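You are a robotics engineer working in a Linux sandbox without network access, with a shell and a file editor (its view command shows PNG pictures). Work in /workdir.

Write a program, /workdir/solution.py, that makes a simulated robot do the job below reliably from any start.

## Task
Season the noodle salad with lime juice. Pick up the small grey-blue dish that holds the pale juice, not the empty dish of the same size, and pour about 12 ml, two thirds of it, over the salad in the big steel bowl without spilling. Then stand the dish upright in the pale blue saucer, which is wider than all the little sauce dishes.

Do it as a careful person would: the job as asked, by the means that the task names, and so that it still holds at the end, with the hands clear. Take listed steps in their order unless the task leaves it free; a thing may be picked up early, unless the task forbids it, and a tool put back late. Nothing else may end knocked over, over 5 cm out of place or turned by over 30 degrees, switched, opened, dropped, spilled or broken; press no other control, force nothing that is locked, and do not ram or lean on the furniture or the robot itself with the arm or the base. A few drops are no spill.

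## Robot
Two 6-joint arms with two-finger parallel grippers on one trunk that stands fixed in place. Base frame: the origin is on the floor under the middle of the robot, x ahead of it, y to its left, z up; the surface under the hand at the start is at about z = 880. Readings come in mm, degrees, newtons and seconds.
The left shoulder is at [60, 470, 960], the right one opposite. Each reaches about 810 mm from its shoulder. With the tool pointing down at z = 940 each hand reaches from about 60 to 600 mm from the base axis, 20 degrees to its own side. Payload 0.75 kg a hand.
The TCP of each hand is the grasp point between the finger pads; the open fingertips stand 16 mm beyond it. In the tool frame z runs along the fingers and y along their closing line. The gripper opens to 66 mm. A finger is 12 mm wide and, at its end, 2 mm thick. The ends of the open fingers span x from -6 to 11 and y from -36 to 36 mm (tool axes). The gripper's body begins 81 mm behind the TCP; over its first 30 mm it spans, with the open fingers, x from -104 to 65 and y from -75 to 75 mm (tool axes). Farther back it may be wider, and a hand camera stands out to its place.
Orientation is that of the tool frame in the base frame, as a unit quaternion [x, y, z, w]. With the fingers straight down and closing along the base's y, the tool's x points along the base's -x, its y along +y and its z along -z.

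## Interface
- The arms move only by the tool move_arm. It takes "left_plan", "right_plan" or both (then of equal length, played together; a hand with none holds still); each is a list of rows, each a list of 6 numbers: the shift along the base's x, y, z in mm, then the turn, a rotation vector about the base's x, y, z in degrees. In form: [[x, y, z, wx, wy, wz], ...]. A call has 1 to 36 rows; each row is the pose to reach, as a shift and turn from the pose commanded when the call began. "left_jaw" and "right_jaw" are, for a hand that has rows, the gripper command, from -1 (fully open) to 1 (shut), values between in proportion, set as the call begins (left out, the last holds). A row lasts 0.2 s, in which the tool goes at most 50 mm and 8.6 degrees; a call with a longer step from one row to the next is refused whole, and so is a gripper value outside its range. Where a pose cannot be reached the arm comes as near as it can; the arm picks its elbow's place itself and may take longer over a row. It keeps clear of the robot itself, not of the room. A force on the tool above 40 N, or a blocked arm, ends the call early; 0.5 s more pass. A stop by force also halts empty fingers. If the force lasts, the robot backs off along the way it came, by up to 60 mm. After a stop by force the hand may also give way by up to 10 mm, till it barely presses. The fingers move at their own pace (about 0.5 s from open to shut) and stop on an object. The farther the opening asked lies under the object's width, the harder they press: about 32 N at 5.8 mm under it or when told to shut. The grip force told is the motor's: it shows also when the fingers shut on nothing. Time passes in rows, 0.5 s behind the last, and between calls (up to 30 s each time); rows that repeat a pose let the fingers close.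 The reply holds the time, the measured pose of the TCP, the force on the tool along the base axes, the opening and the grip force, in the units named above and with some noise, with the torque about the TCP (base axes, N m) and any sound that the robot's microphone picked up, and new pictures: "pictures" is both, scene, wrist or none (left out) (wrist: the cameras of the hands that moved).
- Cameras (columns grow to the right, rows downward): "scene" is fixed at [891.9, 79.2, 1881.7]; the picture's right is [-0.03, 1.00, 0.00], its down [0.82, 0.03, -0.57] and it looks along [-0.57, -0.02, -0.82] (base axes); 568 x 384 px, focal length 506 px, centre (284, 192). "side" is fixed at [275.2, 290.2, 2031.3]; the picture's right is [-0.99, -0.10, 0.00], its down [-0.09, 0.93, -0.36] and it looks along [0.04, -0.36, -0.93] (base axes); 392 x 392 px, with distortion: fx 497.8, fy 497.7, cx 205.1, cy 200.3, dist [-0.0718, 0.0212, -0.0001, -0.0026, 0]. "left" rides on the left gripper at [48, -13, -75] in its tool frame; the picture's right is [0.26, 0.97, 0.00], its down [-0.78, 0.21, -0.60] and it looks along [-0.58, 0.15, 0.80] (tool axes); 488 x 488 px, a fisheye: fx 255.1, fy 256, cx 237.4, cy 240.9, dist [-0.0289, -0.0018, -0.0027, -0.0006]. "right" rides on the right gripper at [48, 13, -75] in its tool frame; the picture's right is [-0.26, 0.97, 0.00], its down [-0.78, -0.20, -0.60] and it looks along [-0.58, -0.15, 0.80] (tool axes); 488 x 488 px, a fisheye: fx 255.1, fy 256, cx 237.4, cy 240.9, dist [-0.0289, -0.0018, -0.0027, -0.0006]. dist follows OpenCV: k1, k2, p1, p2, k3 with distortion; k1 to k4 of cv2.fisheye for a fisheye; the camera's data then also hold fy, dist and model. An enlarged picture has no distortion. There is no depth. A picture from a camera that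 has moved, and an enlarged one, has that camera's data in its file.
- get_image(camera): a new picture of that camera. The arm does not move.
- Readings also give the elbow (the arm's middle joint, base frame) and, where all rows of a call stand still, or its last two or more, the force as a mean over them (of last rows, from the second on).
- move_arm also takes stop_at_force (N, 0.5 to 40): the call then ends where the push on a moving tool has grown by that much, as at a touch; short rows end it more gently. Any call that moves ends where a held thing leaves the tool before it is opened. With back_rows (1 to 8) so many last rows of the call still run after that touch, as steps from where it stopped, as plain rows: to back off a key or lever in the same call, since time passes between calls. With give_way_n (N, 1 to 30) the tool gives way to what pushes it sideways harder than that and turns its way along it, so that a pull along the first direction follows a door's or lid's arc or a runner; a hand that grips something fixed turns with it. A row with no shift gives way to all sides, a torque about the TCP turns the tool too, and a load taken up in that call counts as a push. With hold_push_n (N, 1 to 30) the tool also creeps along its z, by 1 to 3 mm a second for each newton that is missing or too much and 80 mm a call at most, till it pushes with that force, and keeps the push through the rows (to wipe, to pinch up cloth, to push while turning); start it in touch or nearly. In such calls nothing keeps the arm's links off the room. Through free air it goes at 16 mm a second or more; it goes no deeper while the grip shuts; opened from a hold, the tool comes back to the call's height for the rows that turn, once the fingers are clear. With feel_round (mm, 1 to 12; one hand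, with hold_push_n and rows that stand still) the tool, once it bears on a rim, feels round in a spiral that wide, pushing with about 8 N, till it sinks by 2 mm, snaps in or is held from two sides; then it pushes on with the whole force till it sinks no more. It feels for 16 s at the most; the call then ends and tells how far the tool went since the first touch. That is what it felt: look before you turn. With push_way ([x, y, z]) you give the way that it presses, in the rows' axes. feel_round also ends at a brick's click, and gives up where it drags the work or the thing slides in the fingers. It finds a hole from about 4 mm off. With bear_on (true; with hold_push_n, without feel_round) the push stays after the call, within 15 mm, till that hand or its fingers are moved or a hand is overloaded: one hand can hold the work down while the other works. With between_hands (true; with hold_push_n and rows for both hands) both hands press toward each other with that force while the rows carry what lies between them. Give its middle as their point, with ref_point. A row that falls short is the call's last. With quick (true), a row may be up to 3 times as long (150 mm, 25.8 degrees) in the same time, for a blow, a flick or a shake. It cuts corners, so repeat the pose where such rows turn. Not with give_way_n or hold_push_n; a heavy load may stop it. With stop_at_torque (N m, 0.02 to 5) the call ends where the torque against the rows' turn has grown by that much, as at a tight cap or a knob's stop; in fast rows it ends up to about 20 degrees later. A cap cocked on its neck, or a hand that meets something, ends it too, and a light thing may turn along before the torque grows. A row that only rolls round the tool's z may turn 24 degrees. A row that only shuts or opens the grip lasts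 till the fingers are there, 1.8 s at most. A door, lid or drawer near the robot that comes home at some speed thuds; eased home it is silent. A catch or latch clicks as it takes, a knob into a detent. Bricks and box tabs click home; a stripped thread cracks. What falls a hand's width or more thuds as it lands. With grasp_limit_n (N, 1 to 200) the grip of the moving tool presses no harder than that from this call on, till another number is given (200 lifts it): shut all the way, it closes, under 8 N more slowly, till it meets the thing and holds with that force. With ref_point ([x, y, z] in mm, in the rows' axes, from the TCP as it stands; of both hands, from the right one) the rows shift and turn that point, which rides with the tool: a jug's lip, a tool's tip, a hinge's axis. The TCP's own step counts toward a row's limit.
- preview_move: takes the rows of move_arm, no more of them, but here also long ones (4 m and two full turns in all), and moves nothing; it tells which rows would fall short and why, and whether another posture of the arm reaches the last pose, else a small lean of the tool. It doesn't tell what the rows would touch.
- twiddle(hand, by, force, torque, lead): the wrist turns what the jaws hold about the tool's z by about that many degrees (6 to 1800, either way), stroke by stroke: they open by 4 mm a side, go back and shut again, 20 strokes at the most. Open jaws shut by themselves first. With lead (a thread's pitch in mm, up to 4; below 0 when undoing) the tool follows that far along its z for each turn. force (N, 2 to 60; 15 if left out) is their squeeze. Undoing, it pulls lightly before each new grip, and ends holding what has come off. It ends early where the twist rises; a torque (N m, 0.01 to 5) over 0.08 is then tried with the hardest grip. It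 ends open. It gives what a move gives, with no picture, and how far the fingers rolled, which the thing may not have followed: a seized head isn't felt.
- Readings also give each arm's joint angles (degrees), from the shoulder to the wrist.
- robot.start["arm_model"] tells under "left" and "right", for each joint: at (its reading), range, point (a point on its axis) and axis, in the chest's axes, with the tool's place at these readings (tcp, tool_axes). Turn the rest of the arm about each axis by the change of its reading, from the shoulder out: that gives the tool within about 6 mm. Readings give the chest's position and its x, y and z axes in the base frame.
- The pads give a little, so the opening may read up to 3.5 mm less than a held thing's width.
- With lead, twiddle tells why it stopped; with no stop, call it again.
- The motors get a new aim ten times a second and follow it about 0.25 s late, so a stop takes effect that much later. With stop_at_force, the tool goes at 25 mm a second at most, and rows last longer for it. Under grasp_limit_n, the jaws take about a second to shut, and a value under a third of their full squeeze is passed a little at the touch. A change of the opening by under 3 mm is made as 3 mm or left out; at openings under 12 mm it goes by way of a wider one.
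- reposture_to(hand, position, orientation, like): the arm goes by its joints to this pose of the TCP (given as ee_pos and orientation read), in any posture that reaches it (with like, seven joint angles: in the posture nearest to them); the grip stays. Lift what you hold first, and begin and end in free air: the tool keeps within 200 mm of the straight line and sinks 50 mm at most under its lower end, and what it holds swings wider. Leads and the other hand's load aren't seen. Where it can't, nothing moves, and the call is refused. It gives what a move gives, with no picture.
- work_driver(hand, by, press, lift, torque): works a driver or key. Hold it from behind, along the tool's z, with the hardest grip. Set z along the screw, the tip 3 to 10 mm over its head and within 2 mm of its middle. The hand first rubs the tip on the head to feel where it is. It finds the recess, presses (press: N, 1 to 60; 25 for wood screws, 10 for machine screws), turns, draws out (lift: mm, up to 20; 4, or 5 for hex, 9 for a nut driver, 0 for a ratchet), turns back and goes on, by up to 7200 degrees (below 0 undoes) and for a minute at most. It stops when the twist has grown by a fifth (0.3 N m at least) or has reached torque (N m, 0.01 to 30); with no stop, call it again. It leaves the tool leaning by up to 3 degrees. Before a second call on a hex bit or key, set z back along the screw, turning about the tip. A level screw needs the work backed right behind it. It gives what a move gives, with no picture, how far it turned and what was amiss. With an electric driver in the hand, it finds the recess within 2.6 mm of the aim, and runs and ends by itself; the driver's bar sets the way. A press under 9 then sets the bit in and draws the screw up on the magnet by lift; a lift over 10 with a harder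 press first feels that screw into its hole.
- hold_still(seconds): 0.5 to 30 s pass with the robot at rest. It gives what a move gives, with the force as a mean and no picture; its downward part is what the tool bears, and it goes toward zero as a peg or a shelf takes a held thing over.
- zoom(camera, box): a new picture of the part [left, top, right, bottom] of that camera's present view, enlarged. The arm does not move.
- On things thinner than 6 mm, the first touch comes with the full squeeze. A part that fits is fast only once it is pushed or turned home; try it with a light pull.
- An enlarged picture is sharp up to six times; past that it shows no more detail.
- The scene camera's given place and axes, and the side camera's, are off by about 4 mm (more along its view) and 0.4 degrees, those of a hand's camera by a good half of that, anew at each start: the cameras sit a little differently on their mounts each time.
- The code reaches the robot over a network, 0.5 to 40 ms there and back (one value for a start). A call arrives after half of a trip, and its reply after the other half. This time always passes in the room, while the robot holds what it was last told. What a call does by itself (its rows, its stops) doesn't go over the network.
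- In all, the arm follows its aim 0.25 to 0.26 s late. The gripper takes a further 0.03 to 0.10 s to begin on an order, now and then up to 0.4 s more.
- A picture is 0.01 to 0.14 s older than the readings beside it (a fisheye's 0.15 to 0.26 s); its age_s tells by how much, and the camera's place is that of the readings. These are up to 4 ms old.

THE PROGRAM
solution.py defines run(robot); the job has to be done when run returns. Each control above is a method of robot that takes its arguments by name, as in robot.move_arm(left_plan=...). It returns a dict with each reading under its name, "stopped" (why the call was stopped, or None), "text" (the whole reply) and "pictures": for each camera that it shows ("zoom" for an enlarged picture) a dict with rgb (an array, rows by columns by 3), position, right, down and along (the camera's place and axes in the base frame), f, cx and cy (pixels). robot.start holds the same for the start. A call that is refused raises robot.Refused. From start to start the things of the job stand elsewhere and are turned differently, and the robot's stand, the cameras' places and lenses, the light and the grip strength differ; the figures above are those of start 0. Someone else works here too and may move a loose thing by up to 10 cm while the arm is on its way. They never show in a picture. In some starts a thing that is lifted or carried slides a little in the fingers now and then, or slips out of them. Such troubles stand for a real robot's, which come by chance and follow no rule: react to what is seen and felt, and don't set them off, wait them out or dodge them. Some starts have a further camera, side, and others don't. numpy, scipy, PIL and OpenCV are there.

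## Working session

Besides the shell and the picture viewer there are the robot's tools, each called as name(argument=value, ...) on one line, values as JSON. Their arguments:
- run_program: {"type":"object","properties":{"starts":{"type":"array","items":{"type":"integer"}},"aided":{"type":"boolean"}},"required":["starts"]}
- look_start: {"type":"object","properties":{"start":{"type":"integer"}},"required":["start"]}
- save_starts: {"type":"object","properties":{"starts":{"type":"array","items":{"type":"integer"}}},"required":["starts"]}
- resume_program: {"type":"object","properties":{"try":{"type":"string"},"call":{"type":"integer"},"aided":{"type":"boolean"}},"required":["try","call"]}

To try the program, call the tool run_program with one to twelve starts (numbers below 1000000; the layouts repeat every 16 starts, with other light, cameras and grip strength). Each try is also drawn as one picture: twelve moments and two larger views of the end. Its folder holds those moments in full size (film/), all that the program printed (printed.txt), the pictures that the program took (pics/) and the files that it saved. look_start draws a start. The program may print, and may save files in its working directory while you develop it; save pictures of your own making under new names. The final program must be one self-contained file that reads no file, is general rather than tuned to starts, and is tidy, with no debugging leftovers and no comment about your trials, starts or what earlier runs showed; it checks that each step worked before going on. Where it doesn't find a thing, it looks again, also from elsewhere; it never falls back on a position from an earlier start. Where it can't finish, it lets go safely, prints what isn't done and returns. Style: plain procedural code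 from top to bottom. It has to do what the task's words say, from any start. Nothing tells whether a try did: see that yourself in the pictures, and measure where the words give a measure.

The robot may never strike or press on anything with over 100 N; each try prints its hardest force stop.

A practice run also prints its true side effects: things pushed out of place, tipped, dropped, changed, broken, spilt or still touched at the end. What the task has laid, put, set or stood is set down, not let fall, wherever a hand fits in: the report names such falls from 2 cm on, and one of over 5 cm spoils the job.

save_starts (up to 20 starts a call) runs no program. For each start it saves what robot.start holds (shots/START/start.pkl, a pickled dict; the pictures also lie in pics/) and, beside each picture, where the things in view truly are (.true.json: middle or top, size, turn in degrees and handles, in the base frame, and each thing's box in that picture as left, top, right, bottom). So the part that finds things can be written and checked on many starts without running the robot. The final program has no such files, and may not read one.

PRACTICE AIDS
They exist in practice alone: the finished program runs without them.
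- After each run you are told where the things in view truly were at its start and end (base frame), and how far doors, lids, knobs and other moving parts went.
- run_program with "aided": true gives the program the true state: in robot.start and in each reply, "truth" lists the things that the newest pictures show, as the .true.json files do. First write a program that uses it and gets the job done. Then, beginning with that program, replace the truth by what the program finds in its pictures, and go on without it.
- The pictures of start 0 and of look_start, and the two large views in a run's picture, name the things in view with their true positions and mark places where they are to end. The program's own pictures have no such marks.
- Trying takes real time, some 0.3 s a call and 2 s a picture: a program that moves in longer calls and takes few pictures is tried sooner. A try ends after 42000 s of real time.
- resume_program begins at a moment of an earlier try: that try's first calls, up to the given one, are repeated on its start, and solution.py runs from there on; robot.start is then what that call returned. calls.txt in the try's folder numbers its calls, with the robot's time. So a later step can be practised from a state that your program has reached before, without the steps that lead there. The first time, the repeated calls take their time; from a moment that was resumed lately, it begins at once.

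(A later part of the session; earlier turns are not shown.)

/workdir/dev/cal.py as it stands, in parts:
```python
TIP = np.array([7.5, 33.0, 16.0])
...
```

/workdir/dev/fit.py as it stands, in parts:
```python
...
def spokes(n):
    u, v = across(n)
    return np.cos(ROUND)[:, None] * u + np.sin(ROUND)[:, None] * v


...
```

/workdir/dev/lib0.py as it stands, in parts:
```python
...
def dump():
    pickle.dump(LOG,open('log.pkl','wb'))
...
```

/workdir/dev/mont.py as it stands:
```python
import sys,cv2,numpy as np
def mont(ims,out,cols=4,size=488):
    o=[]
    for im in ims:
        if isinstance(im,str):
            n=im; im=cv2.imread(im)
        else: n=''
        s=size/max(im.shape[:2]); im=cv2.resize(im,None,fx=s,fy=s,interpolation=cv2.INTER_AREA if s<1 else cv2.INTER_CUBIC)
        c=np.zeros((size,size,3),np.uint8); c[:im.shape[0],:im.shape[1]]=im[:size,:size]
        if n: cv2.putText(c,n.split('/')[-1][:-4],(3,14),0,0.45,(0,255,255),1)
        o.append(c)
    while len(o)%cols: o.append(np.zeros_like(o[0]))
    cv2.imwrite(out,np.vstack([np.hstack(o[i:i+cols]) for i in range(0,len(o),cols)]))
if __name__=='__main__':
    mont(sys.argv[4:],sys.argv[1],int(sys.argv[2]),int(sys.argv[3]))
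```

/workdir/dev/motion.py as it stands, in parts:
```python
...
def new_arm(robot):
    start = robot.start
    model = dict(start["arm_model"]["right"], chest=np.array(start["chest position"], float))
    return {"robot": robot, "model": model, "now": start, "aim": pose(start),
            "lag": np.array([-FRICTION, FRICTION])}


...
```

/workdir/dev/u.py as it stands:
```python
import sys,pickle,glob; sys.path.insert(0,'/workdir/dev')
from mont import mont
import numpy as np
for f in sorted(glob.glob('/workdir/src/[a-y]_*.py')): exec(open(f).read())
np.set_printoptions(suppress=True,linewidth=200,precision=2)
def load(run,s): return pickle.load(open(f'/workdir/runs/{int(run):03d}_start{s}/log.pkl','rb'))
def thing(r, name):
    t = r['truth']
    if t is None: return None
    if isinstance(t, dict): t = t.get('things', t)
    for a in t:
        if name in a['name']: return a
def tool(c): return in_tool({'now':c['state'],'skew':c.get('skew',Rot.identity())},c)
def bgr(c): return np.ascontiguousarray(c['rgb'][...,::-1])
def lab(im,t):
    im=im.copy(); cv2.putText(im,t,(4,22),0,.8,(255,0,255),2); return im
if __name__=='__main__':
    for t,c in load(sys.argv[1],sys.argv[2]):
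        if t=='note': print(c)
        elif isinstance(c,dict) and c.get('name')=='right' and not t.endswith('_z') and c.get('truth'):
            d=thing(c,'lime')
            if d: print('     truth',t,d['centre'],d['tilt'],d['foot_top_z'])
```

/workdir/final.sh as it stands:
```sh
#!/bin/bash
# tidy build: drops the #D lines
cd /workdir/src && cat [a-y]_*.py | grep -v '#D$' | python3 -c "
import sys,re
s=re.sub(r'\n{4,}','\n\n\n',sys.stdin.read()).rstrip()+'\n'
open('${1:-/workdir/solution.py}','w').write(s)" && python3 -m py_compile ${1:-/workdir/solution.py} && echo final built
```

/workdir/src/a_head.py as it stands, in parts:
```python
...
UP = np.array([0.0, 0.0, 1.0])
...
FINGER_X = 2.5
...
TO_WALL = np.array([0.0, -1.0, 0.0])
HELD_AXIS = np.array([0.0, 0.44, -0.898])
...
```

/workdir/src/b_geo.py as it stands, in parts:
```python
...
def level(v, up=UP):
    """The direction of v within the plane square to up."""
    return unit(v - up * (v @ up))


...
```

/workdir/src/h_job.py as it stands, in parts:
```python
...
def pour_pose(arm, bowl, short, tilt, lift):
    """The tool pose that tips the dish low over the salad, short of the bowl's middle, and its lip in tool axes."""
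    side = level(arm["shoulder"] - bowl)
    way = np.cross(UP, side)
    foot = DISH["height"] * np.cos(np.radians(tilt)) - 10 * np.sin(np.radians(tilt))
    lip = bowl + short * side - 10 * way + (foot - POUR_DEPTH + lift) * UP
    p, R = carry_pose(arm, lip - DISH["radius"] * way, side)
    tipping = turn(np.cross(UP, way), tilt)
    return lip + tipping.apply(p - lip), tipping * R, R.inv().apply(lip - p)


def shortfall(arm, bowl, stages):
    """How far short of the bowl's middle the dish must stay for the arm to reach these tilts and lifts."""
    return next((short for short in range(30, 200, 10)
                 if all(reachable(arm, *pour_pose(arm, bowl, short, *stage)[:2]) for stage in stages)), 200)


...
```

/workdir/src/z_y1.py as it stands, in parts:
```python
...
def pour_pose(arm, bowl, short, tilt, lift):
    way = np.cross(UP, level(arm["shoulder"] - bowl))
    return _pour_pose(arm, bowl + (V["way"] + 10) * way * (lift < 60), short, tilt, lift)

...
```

View /workdir/dev/m.png

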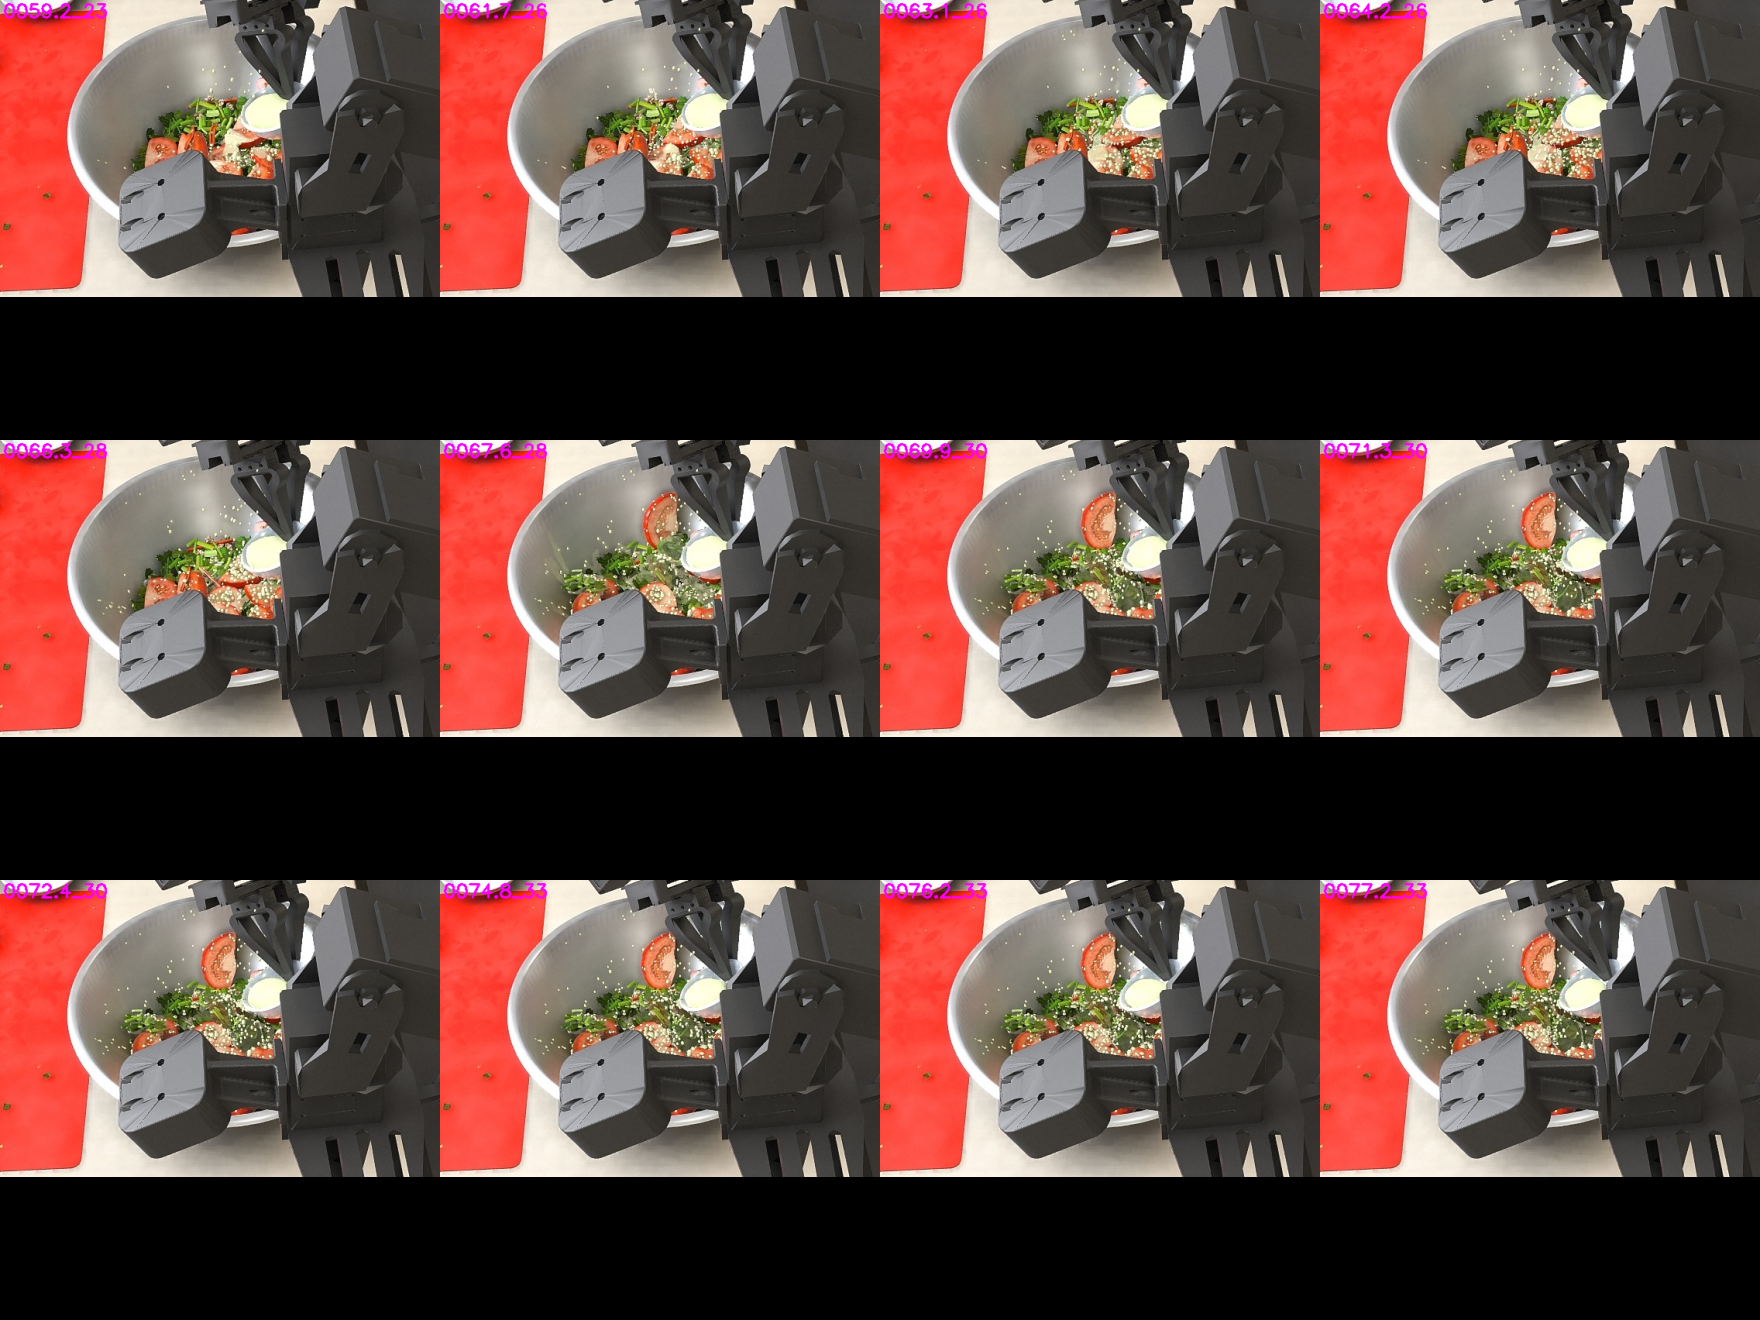

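```bash
cd /workdir
cd dev; cat v026.py v027.py; cat > y10.py <<'E'
from u import *
import os
P=pickle.load(open('salad2.pkl','rb'))
def items(c,B): return [((x['name'][-7:],tuple(x['size'])),np.r_[np.array(x['centre'])-B,x.get('tilt',0)]) for x in c['truth'] if 'centre' in x and 'size' in x and np.linalg.norm((x['centre']-B)[:2])<230 and 'dish' not in x['name'] and 'bowl' not in x['name']]
D={}
for run in (26,27,28,31)+tuple(map(int,sys.argv[1:])):
  for d in sorted(glob.glob(f'/workdir/runs/{run:03d}_start*')):
    s=int(d.split('start')[1]); L=load(run,s); v=open(d+'/printed.txt').read().split()[1]
    if run==31: v='base'
    B=np.array(thing(L[0][1],'steel')['centre'])*[1,1,0]; E={}; dish=[]
    for t,c in L:
        if t=='post': E.update({k:p for k,p in items(c,B) if k in P})
        if t=='step':
            x=thing(c,'lime')
            if x and x['tilt']>22: dish.append(np.r_[np.array(x['centre'])-B,x['foot_top_z'][0]])
    D.setdefault(v,[]).append((run,s,E,np.array(dish)))
pickle.dump(D,open('y10.pkl','wb'))
o=[]
for v,T in D.items():
    im=np.full((600,600,3),255,np.uint8); X=lambda p:(int(300-2.1*p[1]),int(300-2.1*p[0]))
    cv2.circle(im,(300,300),int(137*2.1),(0,0,0))
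    for run,s,E,dish in T:
        if len(dish): cv2.circle(im,X(dish[-1]),66,(255,200,150))
    for run,s,E,dish in T:
        for k,p in E.items():
            q=min(P[k],key=lambda q:np.linalg.norm(q-p[:3])); col={'o':(0,0,220),'s':(0,160,0),'i':(0,140,255),'k':(90,90,90)}[k[0][-1]]
            cv2.circle(im,X(q),3,col,-1)
            if np.linalg.norm(q-p[:3])>18: cv2.arrowedLine(im,X(q),X(p),col,2 if (run,s) in((31,119),(31,121)) else 1,tipLength=.08)
    o.append(lab(im,f'{v} {len(T)}'))
    print(v,np.mean([d[-1] for *_,d in T if len(d)],0))
mont(o,'m.png',3,600)
E
python3 y10.py
```

```text
VARIANTS = [dict(name="base", short=30, way=-10, layouts=(9, 3, 12)),
            dict(name="back", short=32, way=-34, layouts=(10, 4, 14)),
            dict(name="left", short=0, way=-33, layouts=(5, 7, 0)),
            dict(name="near", short=58, way=-12, layouts=(13, 6, 8))]
VARIANTS = [dict(name="left5", short=5, way=-33, layouts=range(16))]
base [-51.47  -4.2  970.73 937.2 ]
back [-73.33   6.33 973.67 941.33]
left [-57.67  33.33 973.   939.  ]
near [-66.67 -29.   972.   937.67]
left5 [-63.58  20.42 971.75 938.08]
two [-70.92 -25.92 972.58 939.25]
```

View /workdir/dev/m.png

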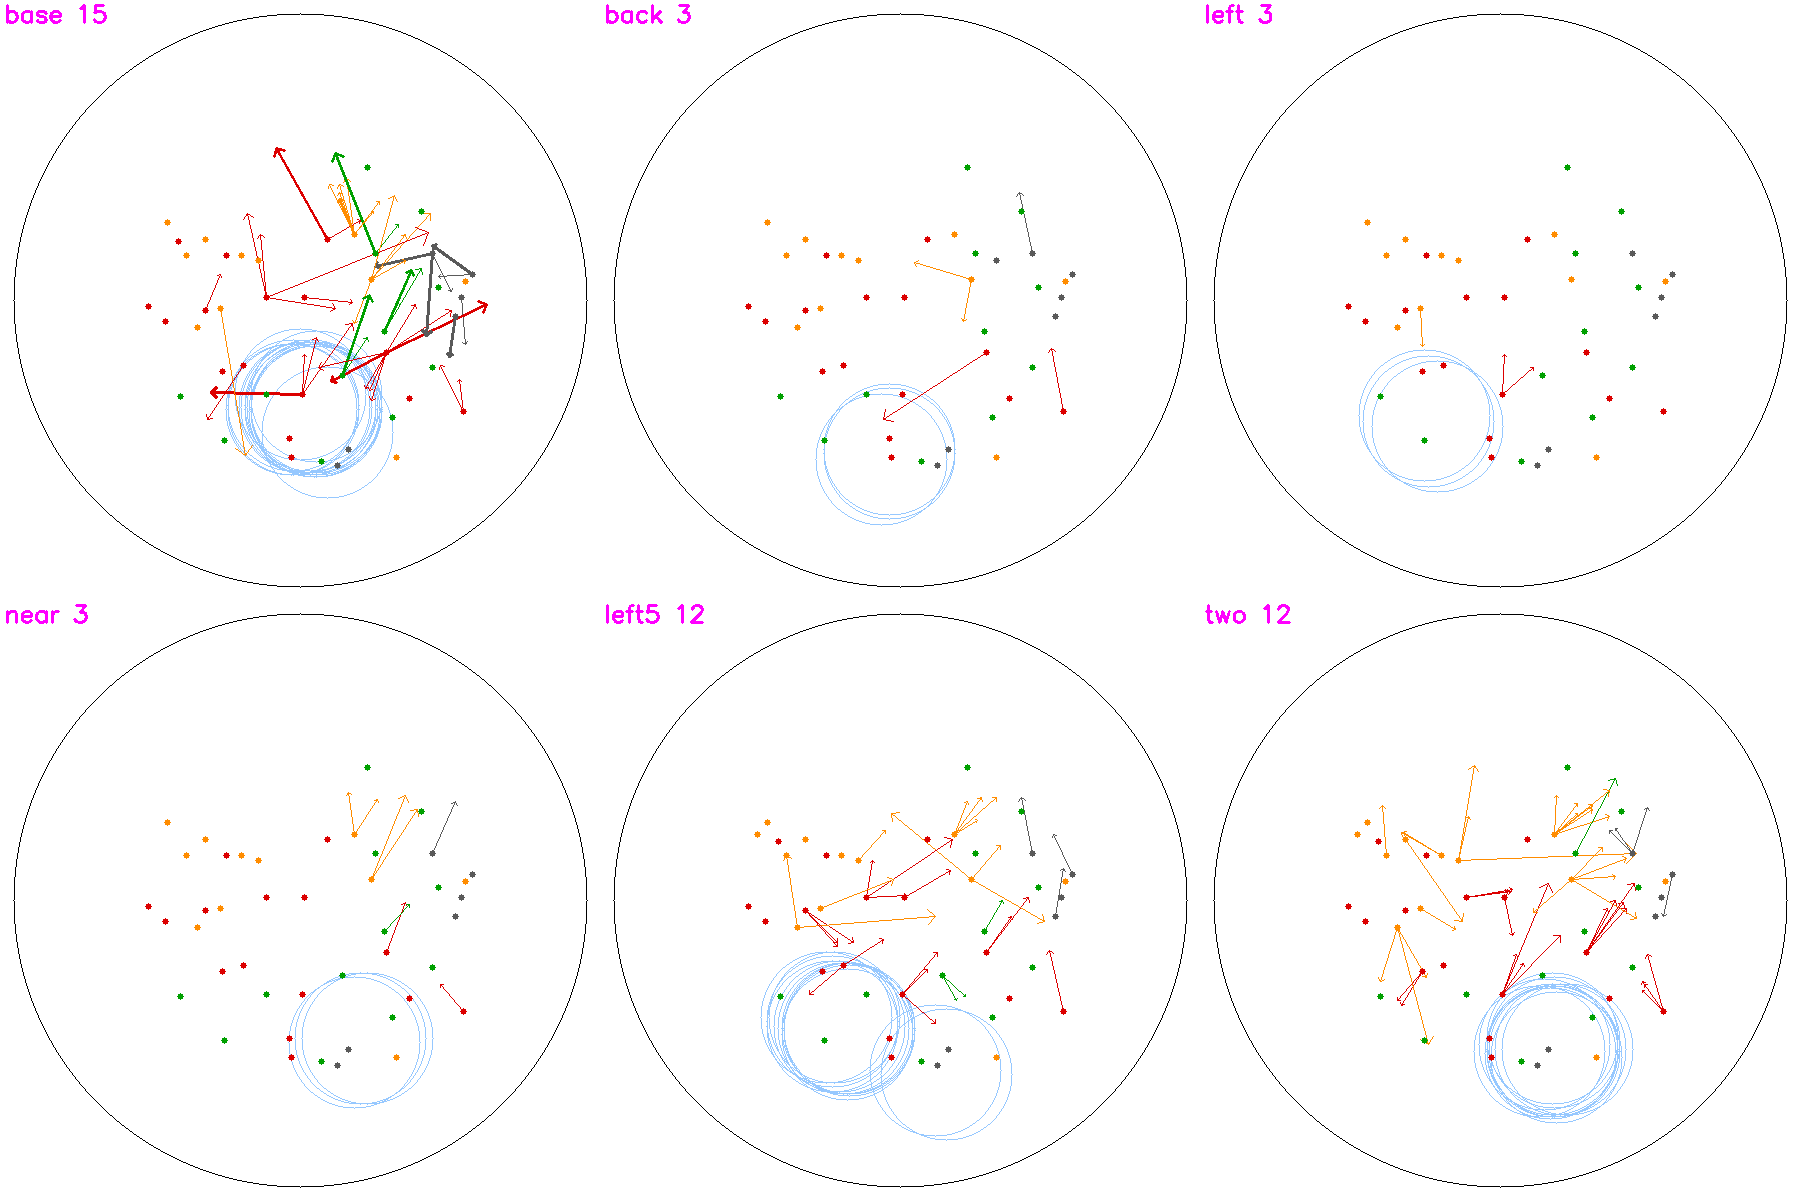

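```bash
cd /workdir/dev && cat y6.py; python3 y4.py 26 | cut -c1-90; python3 y6.py 26; cat > y11.py <<'E'
from u import *
g=np.linspace(0,1,9)
box=np.array([[-63-40*a,-21+42*b,-121+18*a] for a in g for b in g])
rail=np.array([[x,-75+150*b,-81] for x in (-35,35) for b in np.linspace(0,1,31)])
st=pickle.load(open(f'/workdir/shots/0/start.pkl','rb'))
class R: start=st
for short,way in ((30,-10),(58,-15),(5,-33),(32,-34),(50,-25),(50,-30),(55,-25),(55,-30),(55,-35),(60,-20),(60,-25),(60,-30),(65,-25)):
    arm=new_arm(R); wall=np.array([FINGER_X,-1.5,TIP[2]-20]); C=wall-31.8*level(TO_WALL,HELD_AXIS); arm['dish']=C,HELD_AXIS
    body=np.vstack([C-d*HELD_AXIS+r*spokes(HELD_AXIS) for d,r in((0,33.2),(10,29),(18,25),(22,21),(25.7,17))])
    bowl=np.r_[360,70,976.]; out=[]; w=np.cross(UP,level(arm['shoulder']-bowl))
    for tilt,lift in ((12,5),(19,0),(26,0),(35,0)):
        p,Rr,lip=pour_pose(arm,bowl+(way+10)*w,short,tilt,lift)
        W=p+Rr.apply(body)-bowl; r=np.hypot(W[:,0],W[:,1])
        gap=((135-r)*.8+np.minimum(W[:,2],8)*.6).min()
        out.append([int(np.hypot(np.hypot(V[:,0],V[:,1])-137,V[:,2]).min()-2) for V in (p+Rr.apply(P)-bowl for P in (box,rail))]+[int(gap)])
    c=p+Rr.apply(C-13*HELD_AXIS)-bowl; l=p+Rr.apply(lip)-bowl
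    print(short,way,out,'dish',c.round(),round(np.hypot(*c[:2])),'lip',l.round(),round(np.hypot(*l[:2])),'low',W[:,2].min().round())
E
python3 y11.py
```

```text
from u import *
import re
g=np.linspace(0,1,9)
box=np.array([[-63-40*a,-21+42*b,-121+18*a] for a in g for b in g])
rail=np.array([[x,-75+150*b,-81] for x in (-35,35) for b in np.linspace(0,1,31)])
run=int(sys.argv[1])
for d in sorted(glob.glob(f'/workdir/runs/{run:03d}_start*')):
    s=int(d.split('start')[1]); L=load(run,s); m=[1e9]*2; lips=[]; T=[]
    for i,(t,c) in enumerate(L):
        if t=='note' and 'POUR' in c and float(c.split()[4])>23: T[-1]+=f"/{float(c.split()[4]):.0f}:{c.split()[-1][1:]}"
        if t=='note' and 'LEFT' in c: T.append('L'+c.split('[')[1].split()[0])
        if t=='note' and 'END' in c: end=c.split('juice [')[1].split(',')[0][:3]
        if t=='note' and c.startswith('  !'): T.append('!')
        if t!='tip': continue
        D=thing(c,'lime') if c.get('truth') else None
        T.append(f"{D['tilt']}" if D and D['tilt']>22 else '')
        n=next((x for tt,x in L[i:i+6] if tt=='note' and x.startswith('  bowl')),None)
        if n is None: continue
        v=[float(a) for a in re.findall(r'-?[\d.]+',n)]; B=np.array(v[:3])
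        if v[4]<.3 or v[3]>5.5: continue
        p,R=pose(c['state']); R=c['skew']*R
        for k,P in enumerate((box,rail)):
            W=p+R.apply(P)-B; m[k]=min(m[k],np.hypot(np.hypot(W[:,0],W[:,1])-137,W[:,2]).min()-2)
        if D and D['tilt']>23:
            Bt=np.array(thing(L[0][1],'steel')['centre'])*[1,1,0]
            way=level(R.apply(c['dish'][1])); lips.append((D['centre']-Bt+way*(33*np.cos(np.radians(D['tilt']))+13*np.sin(np.radians(D['tilt']))))[:2])
    print(s,np.round(m),np.mean(lips,0).round() if lips else '',' '.join(x for x in T if x),'end',end)
back 116 n42 sum  264 >25:2 >50:0 34t(-53,-78) 28c(10,-34) 18c(31,-26) 15p(1,-77) 19:0 26:
back 138 n26 sum  135 >25:0 >50:0 16c(31,-26) 14t(-45,-1) 11h(-15,-40) 11t(-53,-78) 20:0 2
back 158 n35 sum  267 >25:2 >50:1 59t(-25,-41) 30p(22,-63) 22c(10,-34) 18h(-15,-40) 20:0 2
base 115 n42 sum  345 >25:3 >50:0 41t(1,16) 28c(31,-26) 27t(-25,-41) 22p(1,-77) 18:0 25:0 
base 137 n31 sum  243 >25:0 >50:0 24t(-25,-41) 23c(10,-34) 22c(31,-26) 20p(22,-63) 18:0 25
base 156 n35 sum  270 >25:2 >50:0 37t(-25,-41) 37h(-15,-40) 23h(-36,-20) 18c(31,-26) 18:0 
left 133 n43 sum  127 >25:0 >50:0 10t(-5,45) 9c(19,20) 9t(-3,72) 6c(-13,49) 19:0 27:0 31:0
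left 135 n39 sum  114 >25:0 >50:0 20t(-45,-1) 9c(19,20) 8c(-75,-46) 6t(-75,4) 19:0 27:0 31
left 160 n40 sum  202 >25:0 >50:0 21t(-45,-1) 19c(-4,38) 17c(31,-26) 15t(-31,27) 19:0 26:0
near 134 n43 sum  263 >25:2 >50:0 40c(10,-34) 26t(-25,-41) 23c(31,-26) 21t(-53,-78) 18:0 2
near 136 n40 sum  216 >25:1 >50:0 43c(10,-34) 21c(31,-26) 16p(22,-63) 15p(-8,-74) 19:0 26:
near 157 n32 sum  229 >25:1 >50:0 28p(22,-63) 21h(-15,-40) 16c(31,-26) 16p(1,-77) 18:0 25:
115 [20. 22.] [-19. -16.] 25/26:.90 29/31:.51 31/32:.44 33/36:.51 L8. end 7.1
116 [20. 28.] [-43. -12.] 25/25:.70 30/28:.53 33/32:.47 34/33:.41 L7.8 end 7.8
133 [27. 20.] [-29.  17.] 27/27:.69 30/32:.53 33/33:.45 L9.3 end 8.1
134 [33. 34.] [-37. -45.] 25/25:.75 29/29:.50 32/32:.44 33/33:.34 L6.9 end 6.5
135 [17. 12.] [-30.  15.] 26/27:.77 30/31:.53 33/34:.55 L8.8 25/26:.42 29/30:.45 31/32:.49 35/35:.44 36/38:.47 L7.7 end 6.4
136 [39. 38.] [-37. -48.] 26/26:.65 30/30:.45 33/32:.36 L7.7 end 7.0
137 [18. 20.] [-21. -22.] 25/25:.71 30/29:.51 33/32:.31 L7.8 end 7.0
138 [22. 27.] [-39. -10.] 28/25:.61 33/30:.37 L9.9 end 7.9
156 [26. 26.] [-22. -22.] ! 26/25:.72 30/29:.46 33/33:.38 L7. end 7.1
157 [35. 35.] [-34. -49.] 26/26:.67 30/30:.48 33/33:.38 L9.2 end 7.9
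158 [14. 22.] [-46. -10.] 26/26:.70 30/30:.48 33/33:.45 L9.1 end 7.9
160 [19. 17.] [-25.  19.] 25/26:.83 29/32:.72 31/34:.56 L8.8 25/27:.47 28/29:.44 31/32:.46 34/34:.46 36/38:.40 L6.6 end 6.9
30 -10 [[62, 41, 41], [45, 32, 39], [33, 28, 41], [18, 21, 43]] dish [-53.  -5.  -4.] 53 lip [-23. -21. -12.] 32 low -24.0
58 -15 [[69, 53, 22], [54, 44, 21], [44, 39, 22], [28, 32, 24]] dish [-70. -28.  -4.] 76 lip [-41. -44. -12.] 60 low -24.0
5 -33 [[67, 33, 30], [48, 24, 29], [34, 20, 31], [17, 13, 34]] dish [-61.  26.  -4.] 67 lip [-31.  11. -12.] 33 low -24.0
32 -34 [[62, 42, 24], [44, 33, 22], [29, 28, 24], [11, 21, 27]] dish [-74.   3.  -4.] 74 lip [-44. -12. -12.] 46 low -24.0
50 -25 [[65, 49, 22], [49, 41, 20], [37, 36, 22], [21, 28, 24]] dish [-75. -17.  -4.] 77 lip [-45. -32. -12.] 56 low -24.0
50 -30 [[64, 49, 19], [48, 41, 17], [36, 36, 19], [20, 28, 21]] dish [-79. -15.  -4.] 80 lip [-49. -30. -12.] 58 low -24.0
55 -25 [[66, 51, 19], [51, 43, 18], [39, 38, 19], [24, 30, 21]] dish [-77. -21.  -4.] 80 lip [-47. -37. -12.] 60 low -24.0
55 -30 [[65, 51, 16], [50, 43, 15], [38, 38, 16], [22, 30, 18]] dish [-81. -19.  -4.] 84 lip [-52. -35. -12.] 62 low -24.0
55 -35 [[65, 51, 13], [48, 43, 12], [37, 38, 13], [20, 30, 15]] dish [-85. -17.  -4.] 87 lip [-56. -32. -12.] 64 low -24.0
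60 -20 [[69, 53, 19], [54, 45, 17], [43, 40, 19], [27, 32, 20]] dish [-75. -28.  -4.] 80 lip [-46. -43. -12.] 63 low -24.0
60 -25 [[68, 53, 16], [53, 45, 15], [42, 40, 16], [26, 32, 18]] dish [-79. -26.  -4.] 84 lip [-50. -41. -12.] 65 low -24.0
60 -30 [[67, 53, 14], [52, 45, 12], [40, 40, 13], [24, 32, 15]] dish [-84. -24.  -4.] 87 lip [-54. -39. -12.] 66 low -24.0
65 -25 [[70, 56, 13], [55, 47, 12], [44, 42, 13], [28, 34, 15]] dish [-82. -30.  -4.] 87 lip [-52. -46. -12.] 69 low -24.0
```

```bash
cd /workdir/dev && cat > y12.py <<'E'
from u import *
import os
n=0
for d in sorted(glob.glob('/workdir/runs/0[123]*_start*')):
    run,s=int(d.split('/')[-1][:3]),int(d.split('start')[1].split('_')[0])
    if run<15 or not os.path.exists(d+'/log.pkl'): continue
    N=[c for t,c in load(run,s) if t=='note']; out=[]; last=None; n+=1
    for c in N:
        if c.startswith('  !'): out.append('!'); last=None
        if ' depth ' in c:
            tag=c.split()[0]; x=float(c.split('depth ')[1].split()[0]); q=float(c.split(' q ')[1].split()[0])
            if tag=='shut': last=x
            elif last is not None and q>.45 and last-x>2: out.append(f'{tag}:{x:.0f}'); last=x
    if out: print(run,s,' '.join(out))
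print(n)
E
python3 y12.py
```

```text
18 65 insist:14 back:8
26 115 left:17 way:12
26 116 insist:17 tip:14
26 134 insist:18
26 136 down:15
26 156 insist:14 !
26 157 way:16
26 160 tip:17 way:14
27 121 tip:15
27 122 insist:15 ! tip:16 down:13
27 123 tip:16
27 124 tip:18 way:12
27 127 tip:18
27 129 insist:6 !
27 130 insist:13 ! insist:14 way:7
27 145 ! ! ! ! ! insist:16 way:7
27 152 tip:12
28 115 tip:19 left:16
28 116 insist:16
28 120 way:15 way:11
28 126 insist:17 tip:15 way:12 down:7
28 134 insist:18
28 157 tip:17
31 115 insist:12 tip:9 end_bowl:4 way:1
31 116 insist:17 tip:15 way:12
31 134 down:16
31 136 down:15
50
```

```bash
cd /workdir && cp -r src src_old8 && python3 - <<'E'
s=open('src/h_job.py').read()
s=s.replace('''    """The tool pose that tips the dish low over the salad, short of the bowl's middle, and its lip in tool axes."""
''','''    """The tool pose that tips the dish low over the salad, short of the bowl's middle, and its lip in tool axes.

    The dish hangs over the salad's outer part, clear of the pieces that the juice stirs in the middle.
    """
''')
s=s.replace("lip = bowl + short * side - 10 * way + (foot","lip = bowl + short * side - max(80 - short, 5) * way + (foot")
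s=s.replace("for short in range(30, 200, 10)","for short in range(55, 200, 5)")
open('src/h_job.py','w').write(s)
E
./final.sh && diff solution.py dev/final_025.py; cd dev; python3 - <<'E'
from u import *
import json
for s in range(16):
    st=pickle.load(open(f'/workdir/shots/{s}/start.pkl','rb'))
    class R: start=st
    arm=new_arm(R)
    T=json.load(open(f'/workdir/shots/{s}/pics/000_scene.true.json')); T=T['things'] if isinstance(T,dict) else T
    b=np.array(next(t for t in T if 'steel' in t['name'])['centre'],float); b[2]=976
    out=[]
    for depth in (20,12):
        wall=np.array([FINGER_X,-1.5,TIP[2]-depth]); arm['dish']=wall-31.8*level(TO_WALL,HELD_AXIS),HELD_AXIS
        out+= [shortfall(arm,b,[(0,25),(13,0),(38,0)]),shortfall(arm,b,[(0,70)])]
    print(s,b[:2],out,end=' | ')
E
cd ..; cp solution.py dev/final_032.py
```

```text
final built
776,779c776
<     """The tool pose that tips the dish low over the salad, short of the bowl's middle, and its lip in tool axes.
< 
<     The dish hangs over the salad's outer part, clear of the pieces that the juice stirs in the middle.
<     """
---
>     """The tool pose that tips the dish low over the salad, short of the bowl's middle, and its lip in tool axes."""
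783c780
<     lip = bowl + short * side - max(80 - short, 5) * way + (foot - POUR_DEPTH + lift) * UP
---
>     lip = bowl + short * side - 10 * way + (foot - POUR_DEPTH + lift) * UP
791c788
<     return next((short for short in range(55, 200, 5)
---
>     return next((short for short in range(30, 200, 10)
0 [360.  20.] [55, 55, 55, 55] | 1 [360. 170.] [55, 70, 55, 70] | 2 [410.  70.] [55, 55, 55, 55] | 3 [360.  20.] [55, 55, 55, 55] | 4 [360.  20.] [55, 55, 55, 55] | 5 [360.  20.] [55, 55, 55, 55] | 6 [360.  20.] [55, 55, 55, 55] | 7 [360.  70.] [55, 55, 55, 55] | 8 [360.  70.] [55, 55, 55, 55] | 9 [360. 120.] [55, 55, 55, 55] | 10 [360. 120.] [55, 55, 55, 55] | 11 [410.  20.] [55, 55, 55, 55] | 12 [410.  70.] [55, 55, 55, 55] | 13 [360. 120.] [55, 55, 55, 55] | 14 [410.  70.] [55, 55, 55, 55] | 15 [410.  70.] [55, 55, 55, 55] | 
```

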